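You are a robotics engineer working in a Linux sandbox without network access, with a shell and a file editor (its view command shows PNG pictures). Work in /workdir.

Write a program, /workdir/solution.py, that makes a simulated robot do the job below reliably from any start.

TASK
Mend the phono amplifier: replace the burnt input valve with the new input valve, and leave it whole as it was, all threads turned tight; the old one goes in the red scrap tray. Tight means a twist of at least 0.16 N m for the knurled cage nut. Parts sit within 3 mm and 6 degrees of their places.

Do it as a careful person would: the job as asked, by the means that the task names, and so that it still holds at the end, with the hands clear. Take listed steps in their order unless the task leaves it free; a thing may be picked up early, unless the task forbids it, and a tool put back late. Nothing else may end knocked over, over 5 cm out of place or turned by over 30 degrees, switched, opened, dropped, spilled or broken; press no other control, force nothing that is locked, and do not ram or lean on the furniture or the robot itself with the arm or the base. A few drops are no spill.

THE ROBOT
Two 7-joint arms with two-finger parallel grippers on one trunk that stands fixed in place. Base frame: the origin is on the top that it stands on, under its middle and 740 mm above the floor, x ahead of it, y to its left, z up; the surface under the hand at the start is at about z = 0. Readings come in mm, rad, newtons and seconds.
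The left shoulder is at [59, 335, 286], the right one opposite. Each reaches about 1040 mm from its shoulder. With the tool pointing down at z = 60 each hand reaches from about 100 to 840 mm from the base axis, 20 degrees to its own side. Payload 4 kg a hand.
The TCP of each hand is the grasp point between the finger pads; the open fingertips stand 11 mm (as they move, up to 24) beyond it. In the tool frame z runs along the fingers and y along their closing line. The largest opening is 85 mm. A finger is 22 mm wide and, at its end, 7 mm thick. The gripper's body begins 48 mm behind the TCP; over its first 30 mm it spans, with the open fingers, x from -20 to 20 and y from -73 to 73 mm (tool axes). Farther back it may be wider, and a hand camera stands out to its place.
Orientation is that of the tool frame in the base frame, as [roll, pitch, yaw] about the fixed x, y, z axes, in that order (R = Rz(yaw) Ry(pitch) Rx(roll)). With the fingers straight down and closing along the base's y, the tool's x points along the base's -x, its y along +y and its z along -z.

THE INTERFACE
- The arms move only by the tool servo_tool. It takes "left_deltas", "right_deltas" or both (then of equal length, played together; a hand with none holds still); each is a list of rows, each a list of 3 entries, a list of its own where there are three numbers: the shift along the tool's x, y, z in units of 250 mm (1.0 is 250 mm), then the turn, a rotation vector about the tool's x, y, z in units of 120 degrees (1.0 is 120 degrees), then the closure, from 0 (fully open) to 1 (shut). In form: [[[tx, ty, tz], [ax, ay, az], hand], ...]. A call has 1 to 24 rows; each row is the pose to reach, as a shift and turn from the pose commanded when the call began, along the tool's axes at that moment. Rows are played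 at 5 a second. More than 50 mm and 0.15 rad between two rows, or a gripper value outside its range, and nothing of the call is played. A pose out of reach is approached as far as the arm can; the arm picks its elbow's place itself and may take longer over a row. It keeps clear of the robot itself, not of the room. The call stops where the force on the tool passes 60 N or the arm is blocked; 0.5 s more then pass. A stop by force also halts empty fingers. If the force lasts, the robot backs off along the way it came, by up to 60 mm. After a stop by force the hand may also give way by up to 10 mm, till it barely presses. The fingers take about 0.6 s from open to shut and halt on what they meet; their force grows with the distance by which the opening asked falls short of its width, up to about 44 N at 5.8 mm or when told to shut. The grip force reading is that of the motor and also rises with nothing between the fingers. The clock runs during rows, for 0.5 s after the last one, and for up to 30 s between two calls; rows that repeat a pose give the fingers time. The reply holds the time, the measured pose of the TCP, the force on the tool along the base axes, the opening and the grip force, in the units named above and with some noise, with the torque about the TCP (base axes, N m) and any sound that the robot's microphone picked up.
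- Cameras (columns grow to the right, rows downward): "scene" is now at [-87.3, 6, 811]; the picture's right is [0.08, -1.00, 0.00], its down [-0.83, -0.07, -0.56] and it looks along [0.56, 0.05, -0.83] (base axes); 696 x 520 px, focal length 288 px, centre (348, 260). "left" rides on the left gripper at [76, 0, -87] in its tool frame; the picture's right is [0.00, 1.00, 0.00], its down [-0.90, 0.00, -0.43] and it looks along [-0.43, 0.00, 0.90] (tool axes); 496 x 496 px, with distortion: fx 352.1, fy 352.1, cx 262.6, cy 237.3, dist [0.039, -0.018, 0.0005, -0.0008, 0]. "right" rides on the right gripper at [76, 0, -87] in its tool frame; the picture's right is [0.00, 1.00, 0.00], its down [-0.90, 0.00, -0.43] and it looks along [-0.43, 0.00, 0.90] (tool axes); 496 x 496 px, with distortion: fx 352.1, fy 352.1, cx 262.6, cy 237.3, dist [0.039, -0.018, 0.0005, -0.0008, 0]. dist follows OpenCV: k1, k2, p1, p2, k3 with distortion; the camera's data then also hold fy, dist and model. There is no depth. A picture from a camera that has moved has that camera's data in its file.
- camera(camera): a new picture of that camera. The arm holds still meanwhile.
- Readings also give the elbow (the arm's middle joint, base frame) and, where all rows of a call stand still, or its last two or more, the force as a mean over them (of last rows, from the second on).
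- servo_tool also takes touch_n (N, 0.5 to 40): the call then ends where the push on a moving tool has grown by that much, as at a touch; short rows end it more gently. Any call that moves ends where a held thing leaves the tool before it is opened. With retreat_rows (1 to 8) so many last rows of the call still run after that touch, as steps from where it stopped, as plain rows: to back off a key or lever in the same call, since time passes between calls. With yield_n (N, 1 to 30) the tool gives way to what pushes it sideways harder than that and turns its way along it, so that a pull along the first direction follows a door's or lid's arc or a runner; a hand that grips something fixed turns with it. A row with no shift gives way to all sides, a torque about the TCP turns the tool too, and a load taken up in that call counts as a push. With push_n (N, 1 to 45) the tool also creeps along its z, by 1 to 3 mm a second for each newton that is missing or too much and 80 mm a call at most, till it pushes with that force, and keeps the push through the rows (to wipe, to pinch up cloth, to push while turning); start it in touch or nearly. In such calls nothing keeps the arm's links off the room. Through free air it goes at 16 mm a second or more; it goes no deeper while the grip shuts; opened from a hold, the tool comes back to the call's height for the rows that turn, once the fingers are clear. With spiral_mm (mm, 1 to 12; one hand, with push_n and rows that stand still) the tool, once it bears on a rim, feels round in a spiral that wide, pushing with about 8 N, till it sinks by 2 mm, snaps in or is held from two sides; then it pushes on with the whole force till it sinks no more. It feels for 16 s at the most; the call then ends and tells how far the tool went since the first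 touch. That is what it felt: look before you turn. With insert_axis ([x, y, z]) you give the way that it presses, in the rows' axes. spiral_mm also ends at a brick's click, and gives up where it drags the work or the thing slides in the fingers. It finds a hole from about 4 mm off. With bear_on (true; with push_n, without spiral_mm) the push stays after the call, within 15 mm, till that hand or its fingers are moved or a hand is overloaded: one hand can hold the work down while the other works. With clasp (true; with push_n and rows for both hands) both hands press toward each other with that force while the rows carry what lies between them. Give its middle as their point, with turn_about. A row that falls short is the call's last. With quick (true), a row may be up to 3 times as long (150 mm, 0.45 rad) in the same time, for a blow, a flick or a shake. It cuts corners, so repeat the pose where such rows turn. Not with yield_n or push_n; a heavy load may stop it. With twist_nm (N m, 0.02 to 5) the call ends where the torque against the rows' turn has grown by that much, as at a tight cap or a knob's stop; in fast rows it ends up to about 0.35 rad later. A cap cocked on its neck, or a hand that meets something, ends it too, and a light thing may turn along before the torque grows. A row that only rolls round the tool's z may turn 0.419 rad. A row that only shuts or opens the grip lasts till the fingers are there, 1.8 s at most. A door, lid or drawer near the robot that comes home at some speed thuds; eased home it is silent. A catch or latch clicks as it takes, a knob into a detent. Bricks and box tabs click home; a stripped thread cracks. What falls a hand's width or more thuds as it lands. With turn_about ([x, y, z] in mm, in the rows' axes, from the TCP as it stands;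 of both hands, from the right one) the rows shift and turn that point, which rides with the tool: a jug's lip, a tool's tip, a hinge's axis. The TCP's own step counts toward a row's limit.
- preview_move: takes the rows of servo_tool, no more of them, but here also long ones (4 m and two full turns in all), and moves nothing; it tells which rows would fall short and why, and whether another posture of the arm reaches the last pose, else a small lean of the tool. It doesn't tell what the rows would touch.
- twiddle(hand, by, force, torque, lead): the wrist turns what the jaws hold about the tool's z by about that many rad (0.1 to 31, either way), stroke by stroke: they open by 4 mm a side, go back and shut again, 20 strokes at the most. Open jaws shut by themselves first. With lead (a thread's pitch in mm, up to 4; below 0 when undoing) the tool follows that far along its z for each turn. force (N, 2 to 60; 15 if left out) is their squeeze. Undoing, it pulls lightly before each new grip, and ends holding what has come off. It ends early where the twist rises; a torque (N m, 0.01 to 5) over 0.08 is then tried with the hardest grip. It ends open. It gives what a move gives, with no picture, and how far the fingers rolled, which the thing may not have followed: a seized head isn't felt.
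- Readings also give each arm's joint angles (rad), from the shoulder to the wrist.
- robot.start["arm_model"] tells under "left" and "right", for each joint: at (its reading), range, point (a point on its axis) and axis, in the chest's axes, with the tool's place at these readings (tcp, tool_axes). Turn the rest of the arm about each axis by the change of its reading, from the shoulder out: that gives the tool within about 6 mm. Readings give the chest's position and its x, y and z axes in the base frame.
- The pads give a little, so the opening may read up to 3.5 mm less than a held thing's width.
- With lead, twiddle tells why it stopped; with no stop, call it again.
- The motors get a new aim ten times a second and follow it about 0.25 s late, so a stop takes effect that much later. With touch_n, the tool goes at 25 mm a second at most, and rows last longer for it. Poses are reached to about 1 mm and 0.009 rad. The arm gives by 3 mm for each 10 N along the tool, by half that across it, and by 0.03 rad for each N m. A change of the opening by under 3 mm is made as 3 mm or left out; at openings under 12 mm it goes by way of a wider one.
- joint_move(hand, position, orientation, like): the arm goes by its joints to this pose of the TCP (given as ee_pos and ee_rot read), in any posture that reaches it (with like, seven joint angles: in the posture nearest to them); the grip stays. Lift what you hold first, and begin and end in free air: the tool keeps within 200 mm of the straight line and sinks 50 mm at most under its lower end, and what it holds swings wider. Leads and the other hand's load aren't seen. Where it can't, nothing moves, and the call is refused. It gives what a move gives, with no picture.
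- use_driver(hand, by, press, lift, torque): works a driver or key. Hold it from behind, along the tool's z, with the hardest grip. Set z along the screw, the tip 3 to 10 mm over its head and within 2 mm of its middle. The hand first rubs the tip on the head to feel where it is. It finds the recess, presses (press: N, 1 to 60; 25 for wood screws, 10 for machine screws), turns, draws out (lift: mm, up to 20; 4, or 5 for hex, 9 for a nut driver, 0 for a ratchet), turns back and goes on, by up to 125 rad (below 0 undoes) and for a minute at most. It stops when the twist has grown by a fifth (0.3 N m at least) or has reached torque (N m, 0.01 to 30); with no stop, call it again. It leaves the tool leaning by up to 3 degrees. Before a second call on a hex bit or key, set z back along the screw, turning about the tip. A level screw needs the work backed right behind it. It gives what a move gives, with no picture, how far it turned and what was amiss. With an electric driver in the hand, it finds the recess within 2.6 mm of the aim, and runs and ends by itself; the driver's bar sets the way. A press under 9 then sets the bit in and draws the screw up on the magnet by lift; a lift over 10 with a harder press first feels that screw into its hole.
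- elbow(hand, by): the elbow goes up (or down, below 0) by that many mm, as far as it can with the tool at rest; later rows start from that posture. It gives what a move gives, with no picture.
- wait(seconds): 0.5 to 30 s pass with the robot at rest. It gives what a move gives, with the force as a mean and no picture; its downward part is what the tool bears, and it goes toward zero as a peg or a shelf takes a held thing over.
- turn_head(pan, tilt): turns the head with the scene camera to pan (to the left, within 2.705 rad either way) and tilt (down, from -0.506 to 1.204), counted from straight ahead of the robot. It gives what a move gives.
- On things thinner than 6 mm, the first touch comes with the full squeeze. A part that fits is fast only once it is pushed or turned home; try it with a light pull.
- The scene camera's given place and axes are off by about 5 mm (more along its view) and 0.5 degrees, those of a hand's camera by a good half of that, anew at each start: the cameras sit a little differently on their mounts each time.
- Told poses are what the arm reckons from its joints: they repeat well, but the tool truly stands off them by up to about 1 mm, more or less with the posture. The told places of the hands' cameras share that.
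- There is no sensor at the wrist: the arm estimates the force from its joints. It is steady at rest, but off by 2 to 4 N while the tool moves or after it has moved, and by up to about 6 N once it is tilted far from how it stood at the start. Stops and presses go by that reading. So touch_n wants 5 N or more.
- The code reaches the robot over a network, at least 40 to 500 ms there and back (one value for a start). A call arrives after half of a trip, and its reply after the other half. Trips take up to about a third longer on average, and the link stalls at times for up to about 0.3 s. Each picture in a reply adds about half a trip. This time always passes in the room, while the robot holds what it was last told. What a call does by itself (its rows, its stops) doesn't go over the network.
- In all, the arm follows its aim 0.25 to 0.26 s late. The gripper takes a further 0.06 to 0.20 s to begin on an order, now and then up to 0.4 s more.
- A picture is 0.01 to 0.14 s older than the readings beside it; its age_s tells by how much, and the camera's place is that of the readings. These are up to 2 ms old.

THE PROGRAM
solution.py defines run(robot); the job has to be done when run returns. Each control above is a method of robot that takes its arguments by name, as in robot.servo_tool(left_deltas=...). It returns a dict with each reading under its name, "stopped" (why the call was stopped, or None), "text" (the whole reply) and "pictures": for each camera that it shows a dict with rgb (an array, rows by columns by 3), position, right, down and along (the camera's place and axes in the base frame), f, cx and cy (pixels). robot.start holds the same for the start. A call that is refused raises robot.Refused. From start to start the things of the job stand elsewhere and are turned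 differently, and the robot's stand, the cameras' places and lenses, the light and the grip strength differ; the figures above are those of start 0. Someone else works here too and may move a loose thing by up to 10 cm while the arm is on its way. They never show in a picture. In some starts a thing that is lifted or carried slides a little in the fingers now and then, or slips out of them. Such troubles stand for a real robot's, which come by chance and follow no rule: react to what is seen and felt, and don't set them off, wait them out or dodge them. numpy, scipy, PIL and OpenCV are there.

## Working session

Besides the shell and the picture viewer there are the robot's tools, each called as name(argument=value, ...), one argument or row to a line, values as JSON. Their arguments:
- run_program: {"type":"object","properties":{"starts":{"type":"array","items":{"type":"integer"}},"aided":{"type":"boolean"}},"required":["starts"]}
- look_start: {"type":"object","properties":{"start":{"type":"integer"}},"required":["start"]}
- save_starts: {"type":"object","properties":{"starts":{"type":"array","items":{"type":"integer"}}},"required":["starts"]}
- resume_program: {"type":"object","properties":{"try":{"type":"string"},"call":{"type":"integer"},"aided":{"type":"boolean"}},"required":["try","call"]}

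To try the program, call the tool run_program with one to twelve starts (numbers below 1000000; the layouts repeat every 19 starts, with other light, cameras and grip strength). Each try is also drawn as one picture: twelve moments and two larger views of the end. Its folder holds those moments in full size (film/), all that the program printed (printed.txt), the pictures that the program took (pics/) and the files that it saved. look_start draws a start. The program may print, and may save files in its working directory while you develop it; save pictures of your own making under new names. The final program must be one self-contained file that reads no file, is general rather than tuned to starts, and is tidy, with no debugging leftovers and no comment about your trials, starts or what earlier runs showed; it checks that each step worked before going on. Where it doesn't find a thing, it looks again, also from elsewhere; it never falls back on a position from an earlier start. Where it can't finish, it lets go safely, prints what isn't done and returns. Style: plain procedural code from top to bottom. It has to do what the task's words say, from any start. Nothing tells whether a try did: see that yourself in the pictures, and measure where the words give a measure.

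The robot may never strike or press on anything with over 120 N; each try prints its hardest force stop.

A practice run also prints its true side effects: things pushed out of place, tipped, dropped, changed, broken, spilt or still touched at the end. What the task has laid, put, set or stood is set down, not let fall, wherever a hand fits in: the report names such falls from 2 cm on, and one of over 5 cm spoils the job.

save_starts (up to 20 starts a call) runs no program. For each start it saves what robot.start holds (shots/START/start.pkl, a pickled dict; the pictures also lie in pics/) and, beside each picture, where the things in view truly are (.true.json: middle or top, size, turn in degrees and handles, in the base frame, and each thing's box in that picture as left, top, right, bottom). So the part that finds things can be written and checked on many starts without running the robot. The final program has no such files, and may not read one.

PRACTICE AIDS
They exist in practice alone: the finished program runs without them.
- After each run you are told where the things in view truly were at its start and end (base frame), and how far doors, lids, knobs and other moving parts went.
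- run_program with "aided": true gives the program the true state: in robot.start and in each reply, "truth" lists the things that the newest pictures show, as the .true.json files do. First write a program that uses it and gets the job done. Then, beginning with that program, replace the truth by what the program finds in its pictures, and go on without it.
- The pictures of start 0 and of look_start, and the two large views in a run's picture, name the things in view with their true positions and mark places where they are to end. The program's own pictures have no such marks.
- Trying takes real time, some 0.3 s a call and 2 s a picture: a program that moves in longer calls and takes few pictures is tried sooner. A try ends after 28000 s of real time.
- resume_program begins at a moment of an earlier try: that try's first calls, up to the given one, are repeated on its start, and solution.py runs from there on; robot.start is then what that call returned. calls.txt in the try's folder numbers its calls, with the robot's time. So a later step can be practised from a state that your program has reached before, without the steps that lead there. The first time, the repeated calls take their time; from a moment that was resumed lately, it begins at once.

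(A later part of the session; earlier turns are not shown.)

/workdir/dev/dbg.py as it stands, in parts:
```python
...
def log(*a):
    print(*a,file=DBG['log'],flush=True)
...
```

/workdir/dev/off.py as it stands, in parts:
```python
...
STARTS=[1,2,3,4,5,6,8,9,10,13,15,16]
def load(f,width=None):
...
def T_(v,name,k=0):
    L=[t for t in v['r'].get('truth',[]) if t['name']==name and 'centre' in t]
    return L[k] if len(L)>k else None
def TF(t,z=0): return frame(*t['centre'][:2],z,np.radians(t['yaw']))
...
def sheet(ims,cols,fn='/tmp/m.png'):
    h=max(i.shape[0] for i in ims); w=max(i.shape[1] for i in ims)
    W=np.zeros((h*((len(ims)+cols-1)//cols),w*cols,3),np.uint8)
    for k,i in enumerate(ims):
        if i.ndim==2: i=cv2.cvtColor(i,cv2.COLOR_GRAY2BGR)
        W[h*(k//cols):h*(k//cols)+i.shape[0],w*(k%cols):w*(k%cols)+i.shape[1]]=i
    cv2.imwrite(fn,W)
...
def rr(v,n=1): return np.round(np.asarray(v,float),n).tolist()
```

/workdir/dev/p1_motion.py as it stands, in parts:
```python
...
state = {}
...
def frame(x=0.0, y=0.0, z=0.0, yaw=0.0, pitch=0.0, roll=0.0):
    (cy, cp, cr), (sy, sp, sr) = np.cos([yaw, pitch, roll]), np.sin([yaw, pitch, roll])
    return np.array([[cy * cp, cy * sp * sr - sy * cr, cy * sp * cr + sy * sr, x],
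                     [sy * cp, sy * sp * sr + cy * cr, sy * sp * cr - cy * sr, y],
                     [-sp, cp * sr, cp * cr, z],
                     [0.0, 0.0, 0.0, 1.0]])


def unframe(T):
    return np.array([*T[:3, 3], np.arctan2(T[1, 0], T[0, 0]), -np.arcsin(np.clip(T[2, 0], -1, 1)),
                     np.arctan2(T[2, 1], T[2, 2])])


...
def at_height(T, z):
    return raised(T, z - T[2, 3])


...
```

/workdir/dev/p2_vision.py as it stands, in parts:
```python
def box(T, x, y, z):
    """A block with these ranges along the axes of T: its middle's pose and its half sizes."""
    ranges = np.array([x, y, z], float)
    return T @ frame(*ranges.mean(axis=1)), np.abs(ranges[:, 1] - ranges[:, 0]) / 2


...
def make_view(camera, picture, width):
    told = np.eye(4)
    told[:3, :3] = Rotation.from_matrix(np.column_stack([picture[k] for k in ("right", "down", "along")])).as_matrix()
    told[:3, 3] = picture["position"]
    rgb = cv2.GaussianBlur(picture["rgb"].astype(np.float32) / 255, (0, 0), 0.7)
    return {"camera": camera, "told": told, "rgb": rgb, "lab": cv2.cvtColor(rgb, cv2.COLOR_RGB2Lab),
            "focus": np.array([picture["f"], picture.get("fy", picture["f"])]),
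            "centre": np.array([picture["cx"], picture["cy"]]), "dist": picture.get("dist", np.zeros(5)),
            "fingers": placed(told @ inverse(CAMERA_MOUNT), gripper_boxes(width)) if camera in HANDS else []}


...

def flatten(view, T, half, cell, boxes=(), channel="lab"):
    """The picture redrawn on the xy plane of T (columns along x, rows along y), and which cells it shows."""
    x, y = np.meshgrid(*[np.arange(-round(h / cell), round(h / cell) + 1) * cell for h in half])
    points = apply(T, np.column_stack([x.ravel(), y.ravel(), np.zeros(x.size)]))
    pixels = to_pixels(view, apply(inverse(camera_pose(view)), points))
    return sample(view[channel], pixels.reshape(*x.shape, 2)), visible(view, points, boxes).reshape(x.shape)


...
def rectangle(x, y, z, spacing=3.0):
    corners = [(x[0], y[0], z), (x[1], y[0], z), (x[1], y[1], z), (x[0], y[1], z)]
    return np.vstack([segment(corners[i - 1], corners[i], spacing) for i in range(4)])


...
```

View /tmp/m.png

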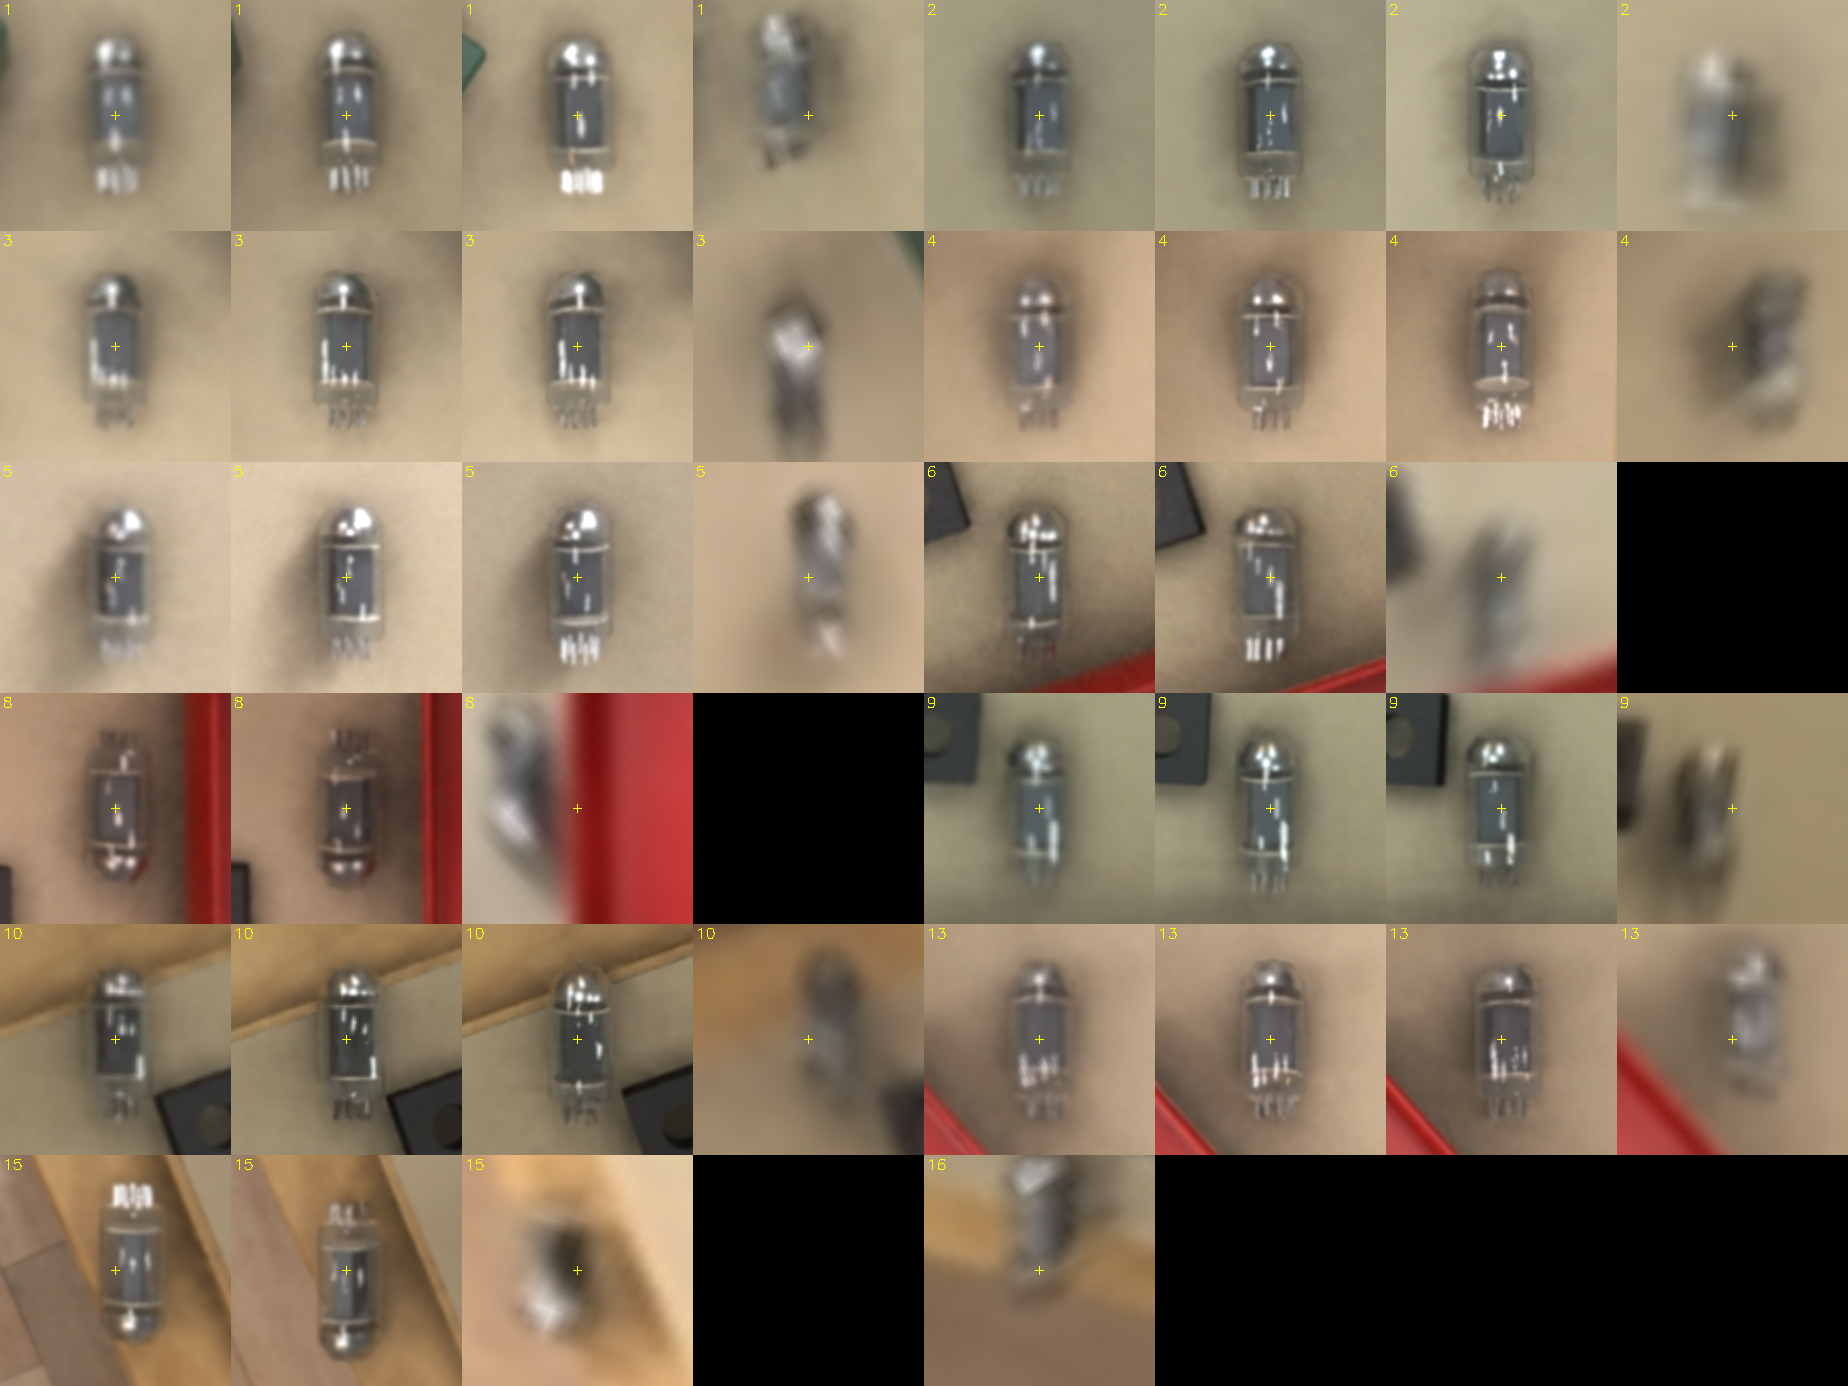

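```bash
cd /workdir/dev; python - <<'E'
s=open('p2_vision.py').read()
s=s.replace('''    return {"camera": camera, "told": told, "rgb": rgb, "lab": cv2.cvtColor(rgb, cv2.COLOR_RGB2Lab),
''','''    red, green, blue = cv2.split(np.log(rgb + 0.03))
    return {"camera": camera, "told": told, "rgb": rgb, "lab": cv2.cvtColor(rgb, cv2.COLOR_RGB2Lab),
            "tint": cv2.merge([red - blue, red - green]),
''')
s=s.replace('channel="lab"','channel="tint"')
s+='''def shade(view, tint, colour):
    """How much of a colour each cell shows, from 0 to 1, judged against the board's own tint."""
    warm, red = np.moveaxis(tint - state["board tint"][view["camera"]], -1, 0)
    grey = np.clip(-warm / 0.3, 0, 1)
    green = np.clip((-red - 0.2) / 0.15, 0, 1)
    return {"warm": np.clip(warm, -0.4, 0.4), "red": np.clip((red - 0.3) / 0.3, 0, 1), "green": green,
            "grey": grey * (1 - green)}[colour]


def stencil(patches, yaw, cell):
    """A kernel that adds up the weighted means of patches (weight, x range, y range) turned by yaw."""
    radius = int(max(np.hypot(np.abs(x).max(), np.abs(y).max()) for _, x, y in patches) / cell) + 2
    gx, gy = np.meshgrid(*[np.arange(-radius, radius + 1, dtype=np.float32) * cell] * 2)
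    u, v = gx * np.cos(yaw) + gy * np.sin(yaw), gy * np.cos(yaw) - gx * np.sin(yaw)
    kernel = np.zeros(gx.shape, np.float32)
    for weight, x, y in patches:
        inside = np.clip(np.minimum(u - x[0], x[1] - u) / cell + 0.5, 0, 1) * np.clip(
            np.minimum(v - y[0], y[1] - v) / cell + 0.5, 0, 1)
        kernel += weight * inside / inside.sum()
    return kernel


def border(weight, x, y, gap_width, band):
    """Four patches round a rectangle."""
    a, b = gap_width, gap_width + band
    return [(weight / 4, (x[0] - b, x[0] - a), y), (weight / 4, (x[1] + a, x[1] + b), y),
            (weight / 4, x, (y[0] - b, y[0] - a)), (weight / 4, x, (y[1] + a, y[1] + b))]


def search(views, layers, region, half, cell, yaws, boxes=(), count=1):
    """The best places (score, pose) for a pattern of layers (height, colour, patches) in a level region."""
    maps = []
    for height, colour, _ in layers:
        total, seen = 0.0, 0.0
        for view in views:
            tint, shown = flatten(view, at_height(region, height), half, cell, boxes)
            total, seen = total + shade(view, tint, colour) * shown, seen + shown
        maps.append((total / np.maximum(seen, 1)).astype(np.float32))
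    scores = np.array([sum(cv2.filter2D(image, -1, stencil(layer[2], yaw, cell), borderType=cv2.BORDER_CONSTANT)
                           for image, layer in zip(maps, layers)) for yaw in yaws])
    best, turn = scores.max(axis=0), scores.argmax(axis=0)
    peaks = np.argwhere(best == ndimage.maximum_filter(best, int(40 / cell)))
    peaks = peaks[np.argsort(-best[tuple(peaks.T)])[:count]]
    return [(float(best[i, j]), region @ frame((j - best.shape[1] // 2) * cell, (i - best.shape[0] // 2) * cell,
                                               yaw=yaws[turn[i, j]])) for i, j in peaks]


'''
open('p2_vision.py','w').write(s)
E
cat > p3_models.py <<'E'
CAMERA_MOUNT = frame(76.4, 0.0, -87.0, np.pi / 2, 0.0, -0.4444)
BOARD_TOP, BOARD_HALF = 11.0, (360.0, 160.0)
PATTERNS = {
    "board": [(BOARD_TOP, "warm", border(1, (-360, 360), (-160, 160), 2, 14) + border(-1, (-344, 344), (-144, 144), 0, 14))],
    "tray": [(32, "red", [(1, (-65, 65), (-45, 45))] + border(-1, (-65, 65), (-45, 45), 3, 12))],
    "amp": [(52, "green", [(1, (-105, 105), (-47, 103))] + border(-1, (-105, 105), (-47, 103), 2, 15)),
            (92, "grey", [(0.25, (-86, -54), (60, 92)), (0.25, (54, 86), (60, 92)), (-0.5, (-35, 35), (60, 92))])],
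    "lying valve": [(21, "grey", [(0.6, (-11, 13), (-6, 6)), (0.4, (13, 24), (-6, 6)), (0.15, (-26, -20), (-6, 6)),
                                  (-0.15, (-19, -14), (-8, 8)), (-0.3, (-20, 24), (10, 16)), (-0.3, (-20, 24), (-16, -10)),
                                  (-0.2, (27, 34), (-9, 9)), (-0.2, (-36, -29), (-9, 9))])],
}
E
cat > t4.py <<'E'
from off import *
import time
cal={s:(h,M,A) for s,h,M,A in pickle.load(open('cal2.pkl','rb'))}
def err(P,t,sym=360):
    return rr(P[:2,3]-t['centre'][:2],0),round((np.degrees(unframe(P)[3])-t['yaw']+sym/2)%sym-sym/2,1)
ims=[]
for s in STARTS:
    state['mount']={k:np.eye(4) for k in ('scene','left','right')}; h=cal[s][0]; state['mount'][h]=cal[s][1]
    v=load(glob.glob(f'../runs/010_start{s}/s*_scene*.png')[0]); t0=time.time()
    R=frame(450,0,0)
    tint,ok=flatten(v,at_height(R,11),(450,600),5); state['board tint']={'scene':np.median(tint[ok],axis=0)}
    c=search([v],PATTERNS['board'],R,(450,600),5,np.radians(np.arange(0,180,1.5)),count=2); B=c[0][1]
    o=[s,'board %.2f %.2f'%(c[0][0],c[1][0]),err(B,T_(v,'beige work board'),180)]
    tint,ok=flatten(v,at_height(B,11),BOARD_HALF,5); state['board tint']={'scene':np.median(tint[ok],axis=0)}
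    c=search([v],PATTERNS['tray'],B,(400,200),3,np.radians(np.arange(0,180,4)),count=2); Tr=c[0][1]
    o+=['tray %.2f %.2f'%(c[0][0],c[1][0]),err(Tr,T_(v,'scrap tray'),180)]
    c=search([v],PATTERNS['amp'],B,(400,220),4,np.radians(np.arange(0,360,4)),count=2)
    o+=['amp %.2f %.2f'%(c[0][0],c[1][0]),err(c[0][1],T_(v,'valve cage'))]
    A=cal[s][2]
    V=[load(f) for f in sorted(glob.glob(f'../runs/010_start{s}/s*_survey*.png')+glob.glob(f'../runs/010_start{s}/s*_amphigh.png'))]
    bx=[box(A,(-108,108),(-62,106),(11,54)),box(A,(-103,103),(-30,30),(50,142)),box(A,(-95,95),(52,100),(50,96)),box(Tr,(-65,65),(-45,45),(11,39))]
    state['board tint'][h]=np.median(np.vstack([(lambda a:a[0][a[1]])(flatten(w,at_height(B,11),BOARD_HALF,5,bx)) for w in V]),axis=0)
    c=search(V[:1],PATTERNS['amp'],A@frame(7,5,0,.1),(200,200),3,np.radians(np.arange(0,360,3)),count=2)
    o+=['hand amp %.2f'%(c[0][0]),err(c[0][1],T_(v,'valve cage'))]
    t=T_(v,'new input valve')
    for VV in([v],V):
        c=search(VV,PATTERNS['lying valve'],B,(400,220),2,np.radians(np.arange(0,360,10)),bx,count=4)
        o+=['\n     ']+['%.2f@%.0f'%(a,np.linalg.norm(P[:2,3]-t['centre'][:2])) for a,P in c]+[err(c[0][1],t)]
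    print(*o,'%.1fs'%(time.time()-t0))
    if s in(1,8,10,15):
        tot=0;n=0
        for w in V:
            tint,ok=flatten(w,at_height(B,21),(400,220),1,bx); tot=tot+shade(w,tint,'grey')*ok; n=n+ok
        ims.append(np.where(n>0,40+215*tot/np.maximum(n,1),0).astype(np.uint8))
sheet(ims,2)
E
python t4.py
```

```text
Traceback (most recent call last):
  File "/workdir/dev/t4.py", line 13, in <module>
    o=[s,'board %.2f %.2f'%(c[0][0],c[1][0]),err(B,T_(v,'beige work board'),180)]
                                             ~~~^^^^^^^^^^^^^^^^^^^^^^^^^^^^^^^^
  File "/workdir/dev/t4.py", line 5, in err
    return rr(P[:2,3]-t['centre'][:2],0),round((np.degrees(unframe(P)[3])-t['yaw']+sym/2)%sym-sym/2,1)
                      ~^^^^^^^^^^
TypeError: 'NoneType' object is not subscriptable
```

View /tmp/m.png

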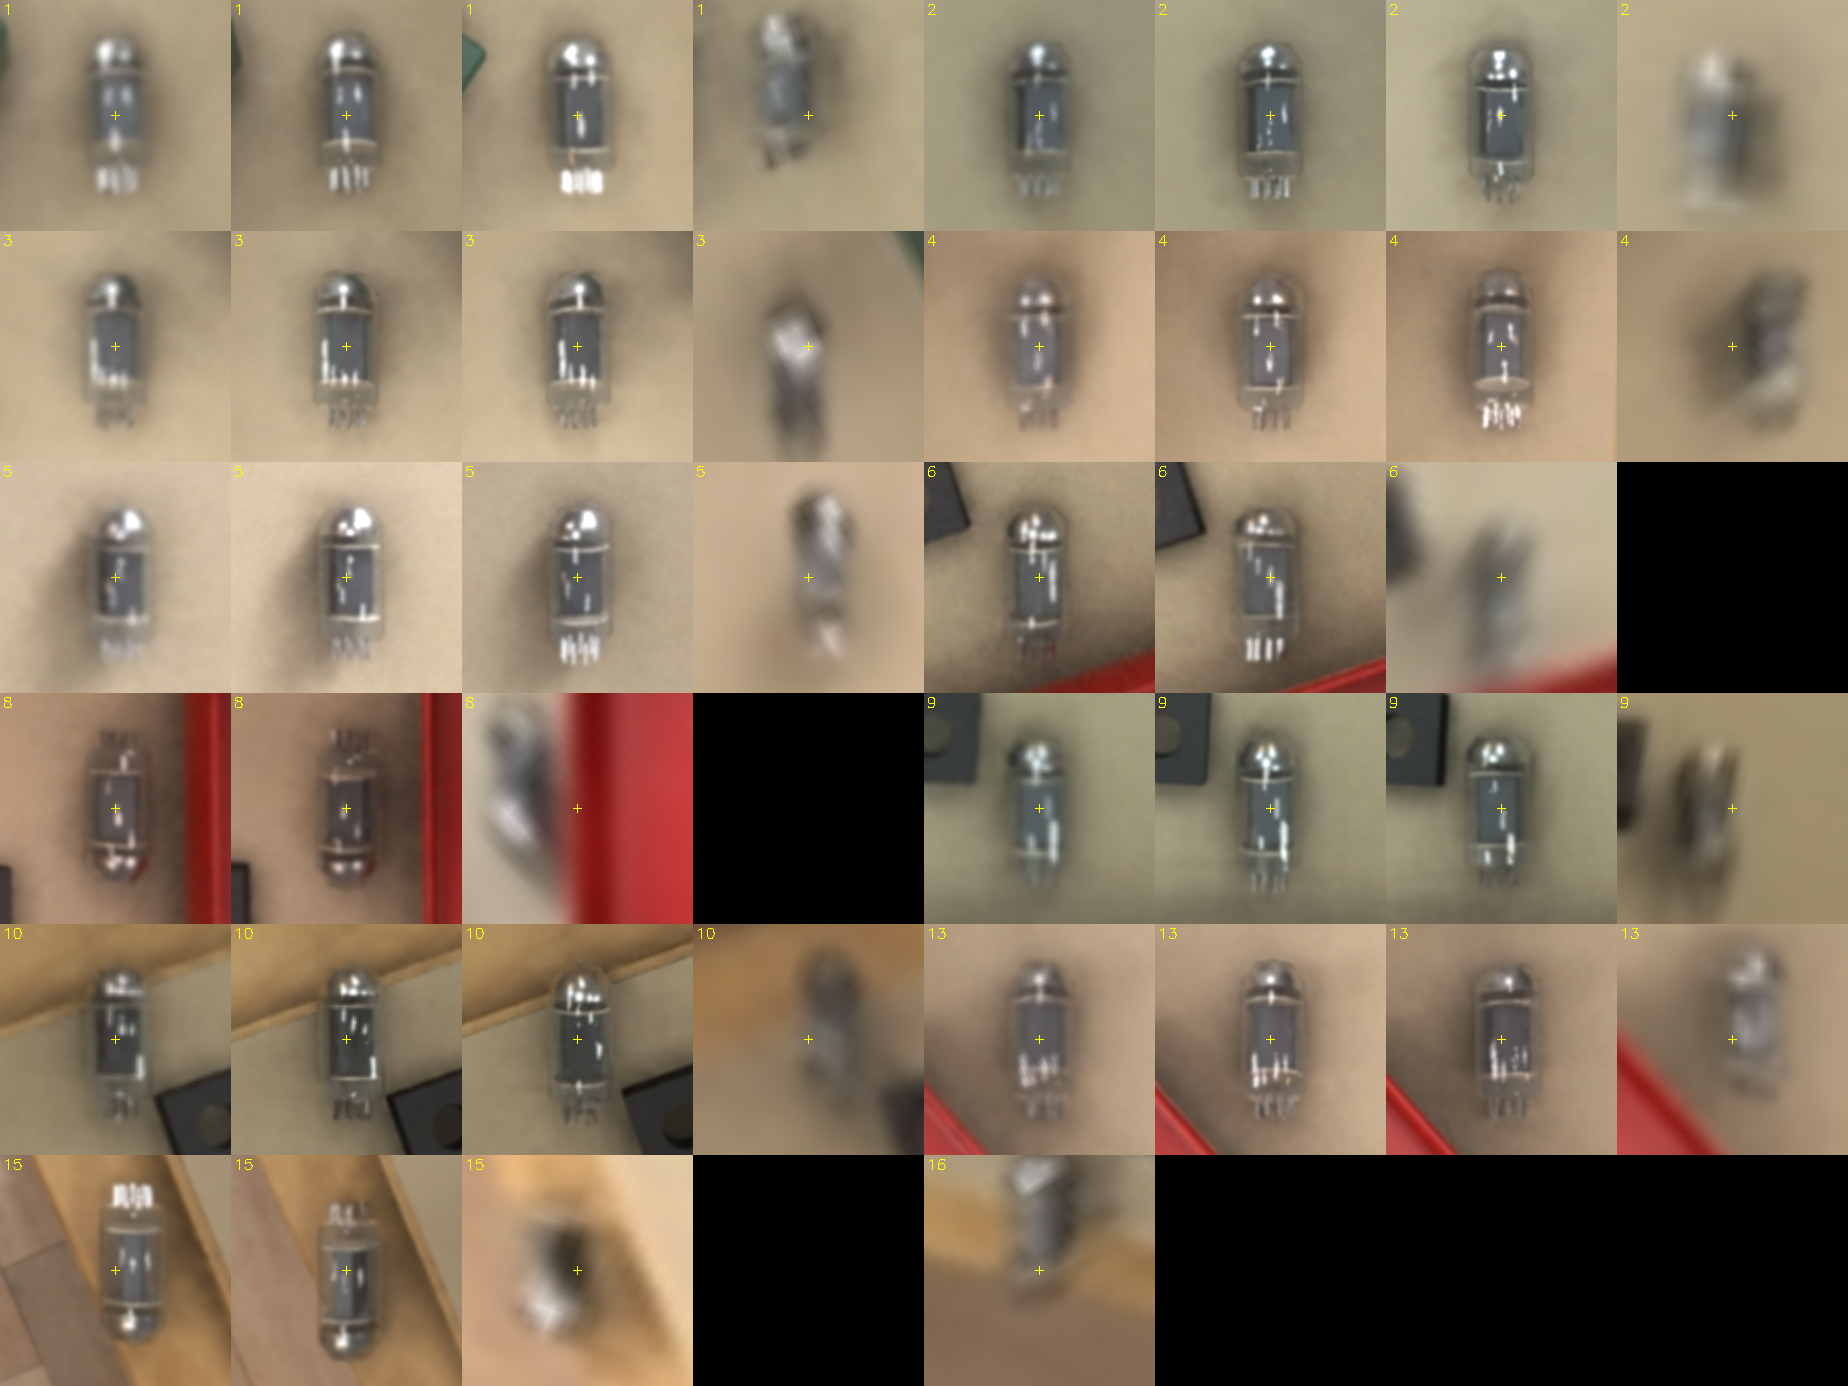

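```bash
cd /workdir/dev; cat >> off.py <<'E'
def TS(s,name):
    for f in sorted(glob.glob(f'{_d}/../runs/010_start{s}/s*.pkl')):
        for t in pickle.load(open(f,'rb'))['r']['truth']:
            if t['name']==name and 'centre' in t: return t
E
sed -i 's/T_(v,/TS(s,/g' t4.py; python t4.py
```

```text
1 board 0.22 0.14 ([8.0, 13.0], np.float64(-0.5)) tray 0.77 0.00 ([3.0, 6.0], np.float64(-0.5)) amp 0.73 0.50 ([-3.0, 10.0], np.float64(-0.5)) hand amp 0.53 ([-1.0, -1.0], np.float64(-0.9)) 
      0.65@10 0.44@164 0.43@387 0.43@148 ([6.0, 7.0], np.float64(-93.5)) 
      0.72@4 0.56@169 0.55@148 0.53@319 ([-1.0, 3.0], np.float64(-93.5)) 2.2s
2 board 0.22 0.14 ([5.0, -2.0], np.float64(-1.0)) tray 0.78 0.01 ([2.0, -5.0], np.float64(-1.0)) amp 0.28 0.25 ([50.0, 107.0], np.float64(-147.0)) hand amp 0.55 ([-1.0, -3.0], np.float64(0.1)) 
      0.48@9 0.38@176 0.35@233 0.32@224 ([5.0, -8.0], np.float64(-88.0)) 
      0.71@1 0.58@234 0.57@161 0.56@172 ([1.0, -1.0], np.float64(-88.0)) 2.1s
3 board 0.24 0.15 ([5.0, 9.0], np.float64(0.0)) tray 0.76 0.00 ([5.0, 7.0], np.float64(0.0)) amp 0.68 0.54 ([-9.0, 8.0], np.float64(-3.0)) hand amp 0.51 ([2.0, -1.0], np.float64(-0.2)) 
      0.53@16 0.41@151 0.39@348 0.39@86 ([11.0, 11.0], np.float64(-90.0)) 
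      0.74@1 0.68@279 0.53@137 0.53@89 ([1.0, 1.0], np.float64(-90.0)) 2.0s
4 board 0.25 0.14 ([7.0, 7.0], np.float64(1.0)) tray 0.90 0.00 ([5.0, 10.0], np.float64(1.0)) amp 0.75 0.49 ([-10.0, 17.0], np.float64(2.0)) hand amp 0.47 ([2.0, 5.0], np.float64(-0.3)) 
      0.82@469 0.45@15 0.44@312 0.42@236 ([-469.0, 17.0], np.float64(-77.0)) 
      0.68@2 0.56@168 0.55@112 0.54@306 ([-1.0, 2.0], np.float64(-97.0)) 2.1s
5 board 0.21 0.15 ([1.0, 8.0], np.float64(-0.5)) tray 0.82 0.00 ([-5.0, 3.0], np.float64(-0.5)) amp 0.48 0.43 ([-9.0, 6.0], np.float64(-1.5)) hand amp 0.53 ([-3.0, -3.0], np.float64(0.4)) 
      0.58@6 0.38@180 0.34@210 0.34@221 ([0.0, 6.0], np.float64(-86.5)) 
      0.63@4 0.56@269 0.53@182 0.51@222 ([-3.0, 3.0], np.float64(-86.5)) 2.1s
6 board 0.22 0.15 ([-3.0, 5.0], np.float64(0.0)) tray 0.83 0.03 ([-12.0, 2.0], np.float64(0.0)) amp 0.65 0.51 ([-16.0, 2.0], np.float64(0.0)) hand amp 0.40 ([-0.0, 1.0], np.float64(-0.9)) 
      0.40@490 0.38@98 0.37@435 0.35@39 ([-330.0, -363.0], np.float64(-149.0)) 
      0.72@2 0.55@501 0.54@55 0.54@112 ([-2.0, -1.0], np.float64(-89.0)) 2.1s
8 board 0.23 0.14 ([17.0, -8.0], np.float64(0.5)) tray 0.75 0.00 ([17.0, -6.0], np.float64(0.5)) amp 0.51 0.49 ([31.0, 7.0], np.float64(37.5)) hand amp 0.44 ([1.0, -1.0], np.float64(-0.2)) 
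      0.45@22 0.42@448 0.38@121 0.37@66 ([18.0, -13.0], np.float64(-80.5)) 
      0.56@7 0.51@50 0.51@491 0.50@119 ([3.0, 6.0], np.float64(89.5)) 2.1s
9 board 0.19 0.15 ([-6.0, -10.0], np.float64(-0.5)) tray 0.83 0.00 ([-9.0, -9.0], np.float64(-0.5)) amp 0.68 0.52 ([-22.0, -3.0], np.float64(-1.5)) hand amp 0.48 ([0.0, -6.0], np.float64(-0.6)) 
      0.46@104 0.46@503 0.41@36 0.36@8 ([17.0, -102.0], np.float64(123.5)) 
      0.67@432 0.60@4 0.56@113 0.55@43 ([42.0, -430.0], np.float64(173.5)) 2.0s
10 board 0.25 0.16 ([-3.0, 5.0], np.float64(0.5)) tray 0.93 0.00 ([-8.0, 5.0], np.float64(0.5)) amp 0.80 0.56 ([-16.0, 11.0], np.float64(0.5)) hand amp 0.50 ([-1.0, -4.0], np.float64(-0.1)) 
      0.73@352 0.68@358 0.67@377 0.48@12 ([-281.0, -211.0], np.float64(120.5)) 
      0.56@369 0.55@51 0.54@101 0.53@1 ([244.0, -277.0], np.float64(160.5)) 2.0s
13 board 0.25 0.15 ([9.0, -7.0], np.float64(0.0)) tray 0.94 0.00 ([7.0, -8.0], np.float64(0.0)) amp 0.80 0.59 ([-3.0, -10.0], np.float64(-1.0)) hand amp 0.50 ([1.0, -2.0], np.float64(-0.9)) 
      0.68@190 0.67@182 0.67@210 0.62@8 ([-167.0, -90.0], np.float64(179.0)) 
      0.71@2 0.57@394 0.56@347 0.54@136 ([1.0, 2.0], np.float64(-91.0)) 2.1s
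15 board 0.22 0.15 ([5.0, 0.0], np.float64(0.5)) tray 0.75 0.00 ([3.0, -2.0], np.float64(0.5)) amp 0.37 0.34 ([-10.0, 5.0], np.float64(-5.5)) hand amp 0.59 ([-2.0, -1.0], np.float64(-0.4)) 
      0.39@319 0.39@3 0.38@110 0.37@382 ([-274.0, -163.0], np.float64(107.5)) 
      0.55@117 0.54@74 0.54@335 0.53@385 ([12.0, 117.0], np.float64(67.5)) 2.1s
16 board 0.21 0.13 ([-8.0, 11.0], np.float64(0.5)) tray 0.76 0.01 ([-15.0, 11.0], np.float64(0.5)) amp 0.66 0.51 ([-17.0, 12.0], np.float64(-0.5)) hand amp 0.43 ([-1.0, 2.0], np.float64(-0.6)) 
      0.60@13 0.43@367 0.43@440 0.41@69 ([-8.0, 11.0], np.float64(-94.5)) 
      0.72@1 0.69@59 0.59@54 0.58@442 ([1.0, -0.0], np.float64(-94.5)) 2.0s
```

```bash
cd /workdir/dev; cat > t5.py <<'E'
from off import *
cal={s:(h,M,A) for s,h,M,A in pickle.load(open('cal2.pkl','rb'))}
for s in STARTS:
    state['mount']={k:np.eye(4) for k in ('scene','left','right')}; h=cal[s][0]; state['mount'][h]=cal[s][1]
    B=TF(TS(s,'beige work board')); A=cal[s][2]; t=TS(s,'new input valve'); Vv=TF(t,t['centre'][2])
    for v in [load(glob.glob(f'../runs/010_start{s}/s*_{k}*.png')[0]) for k in('scene','amphigh')]:
        tint,ok=flatten(v,at_height(B,11),BOARD_HALF,5); b=np.median(tint[ok],axis=0); Lb=np.median(flatten(v,at_height(B,11),BOARD_HALF,5,channel='lab')[0][ok][:,0])
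        o=[]
        for nm,T,hf in(('green',A@frame(0,75,53),(25,15)),('cage',A@frame(25,0,128),(10,12)),('tf',A@frame(70,76,93),(8,8)),('wood',B@frame(-385,0,0),(8,30)),('wood',B@frame(385,0,0),(8,30))):
            tint,ok=flatten(v,T,hf,2); L=flatten(v,T,hf,2,channel='lab')[0][...,0]
            if ok.any(): o+=[nm,rr(np.median(tint[ok],axis=0)-b,2),'%.2f'%(np.median(L[ok])/Lb)]
        print(s,v['camera'][0],rr(b,2),'L%.0f'%Lb,*o)
E
python t5.py
```

```text
1 s [0.26, 0.07] L58 green [-0.38, -0.31] 0.61 cage [-0.24, -0.07] 0.41 tf [-0.25, -0.09] 0.39 wood [0.3, 0.11] 1.02 wood [0.32, 0.12] 0.97
1 l [0.27, 0.09] L50 green [-0.36, -0.3] 0.60 cage [-0.25, -0.08] 0.52 tf [-0.25, -0.08] 0.48 wood [0.27, 0.11] 1.22
2 s [0.26, 0.08] L57 green [-0.33, -0.25] 0.73 cage [-0.23, -0.07] 0.49 tf [-0.23, -0.09] 0.47 wood [0.31, 0.12] 0.96 wood [0.34, 0.12] 0.95
2 l [0.19, 0.04] L48 green [-0.37, -0.32] 0.66 cage [-0.25, -0.08] 0.48 tf [-0.26, -0.09] 0.48 wood [0.36, 0.14] 1.01
3 s [0.3, 0.11] L52 green [-0.36, -0.3] 0.63 cage [-0.22, -0.05] 0.43 tf [-0.24, -0.07] 0.45 wood [0.27, 0.11] 1.06 wood [0.33, 0.12] 1.01
3 l [0.27, 0.1] L59 green [-0.36, -0.3] 0.60 cage [-0.25, -0.08] 0.51 tf [-0.25, -0.08] 0.46 wood [0.31, 0.12] 1.05
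4 s [0.32, 0.11] L54 green [-0.38, -0.33] 0.53 cage [-0.24, -0.07] 0.41 tf [-0.25, -0.08] 0.32 wood [0.34, 0.12] 1.01 wood [0.28, 0.12] 0.99
4 r [0.31, 0.13] L62 green [-0.35, -0.3] 0.59 cage [-0.24, -0.07] 0.45 tf [-0.24, -0.08] 0.39
5 s [0.31, 0.13] L56 green [-0.35, -0.28] 0.65 cage [-0.24, -0.08] 0.42 tf [-0.24, -0.08] 0.43 wood [0.32, 0.13] 0.90 wood [0.33, 0.12] 1.04
5 l [0.24, 0.1] L57 green [-0.36, -0.32] 0.60 cage [-0.24, -0.08] 0.49 tf [-0.24, -0.07] 0.55
6 s [0.22, 0.06] L62 green [-0.37, -0.31] 0.59 cage [-0.23, -0.05] 0.42 tf [-0.23, -0.08] 0.38 wood [0.31, 0.12] 0.99 wood [0.34, 0.13] 0.96
6 l [0.29, 0.1] L55 green [-0.34, -0.28] 0.58 cage [-0.25, -0.07] 0.43 tf [-0.25, -0.08] 0.38
8 s [0.2, 0.08] L61 green [-0.3, -0.22] 0.77 cage [-0.23, -0.07] 0.54 tf [-0.23, -0.07] 0.55 wood [0.3, 0.11] 1.02 wood [0.33, 0.12] 0.99
8 l [0.38, 0.19] L49 green [-0.35, -0.3] 0.51 cage [-0.23, -0.06] 0.43 tf [-0.23, -0.07] 0.34
9 s [0.36, 0.11] L50 green [-0.37, -0.31] 0.54 cage [-0.22, -0.05] 0.40 tf [-0.23, -0.07] 0.39 wood [0.28, 0.12] 0.98 wood [0.32, 0.13] 0.96
9 l [0.22, 0.03] L53 green [-0.36, -0.29] 0.65 cage [-0.26, -0.08] 0.56 tf [-0.26, -0.09] 0.51 wood [0.31, 0.13] 1.06
10 s [0.33, 0.13] L49 green [-0.38, -0.32] 0.53 cage [-0.24, -0.07] 0.41 tf [-0.24, -0.07] 0.36 wood [0.35, 0.13] 1.01 wood [0.27, 0.12] 0.75
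10 l [0.27, 0.08] L50 green [-0.32, -0.28] 0.53 cage [-0.23, -0.07] 0.55 tf [-0.22, -0.07] 0.39
13 s [0.33, 0.13] L54 green [-0.39, -0.34] 0.58 cage [-0.24, -0.07] 0.45 tf [-0.26, -0.08] 0.46 wood [0.32, 0.12] 0.98 wood [0.23, 0.11] 0.80
13 r [0.31, 0.13] L55 green [-0.37, -0.31] 0.62 cage [-0.25, -0.07] 0.46 tf [-0.25, -0.08] 0.42
15 s [0.32, 0.12] L65 green [-0.34, -0.27] 0.66 cage [-0.23, -0.07] 0.50 tf [-0.22, -0.07] 0.47 wood [0.3, 0.11] 1.02 wood [0.31, 0.11] 0.99
15 l [0.26, 0.09] L59 green [-0.38, -0.33] 0.60 cage [-0.25, -0.08] 0.48 tf [-0.28, -0.09] 0.48
16 s [0.3, 0.1] L54 green [-0.36, -0.31] 0.55 cage [-0.22, -0.05] 0.41 tf [-0.24, -0.07] 0.36 wood [0.3, 0.11] 1.00 wood [0.33, 0.12] 0.97
16 r [0.31, 0.12] L56 green [-0.34, -0.29] 0.59 cage [-0.24, -0.07] 0.43 tf [-0.24, -0.07] 0.38
```

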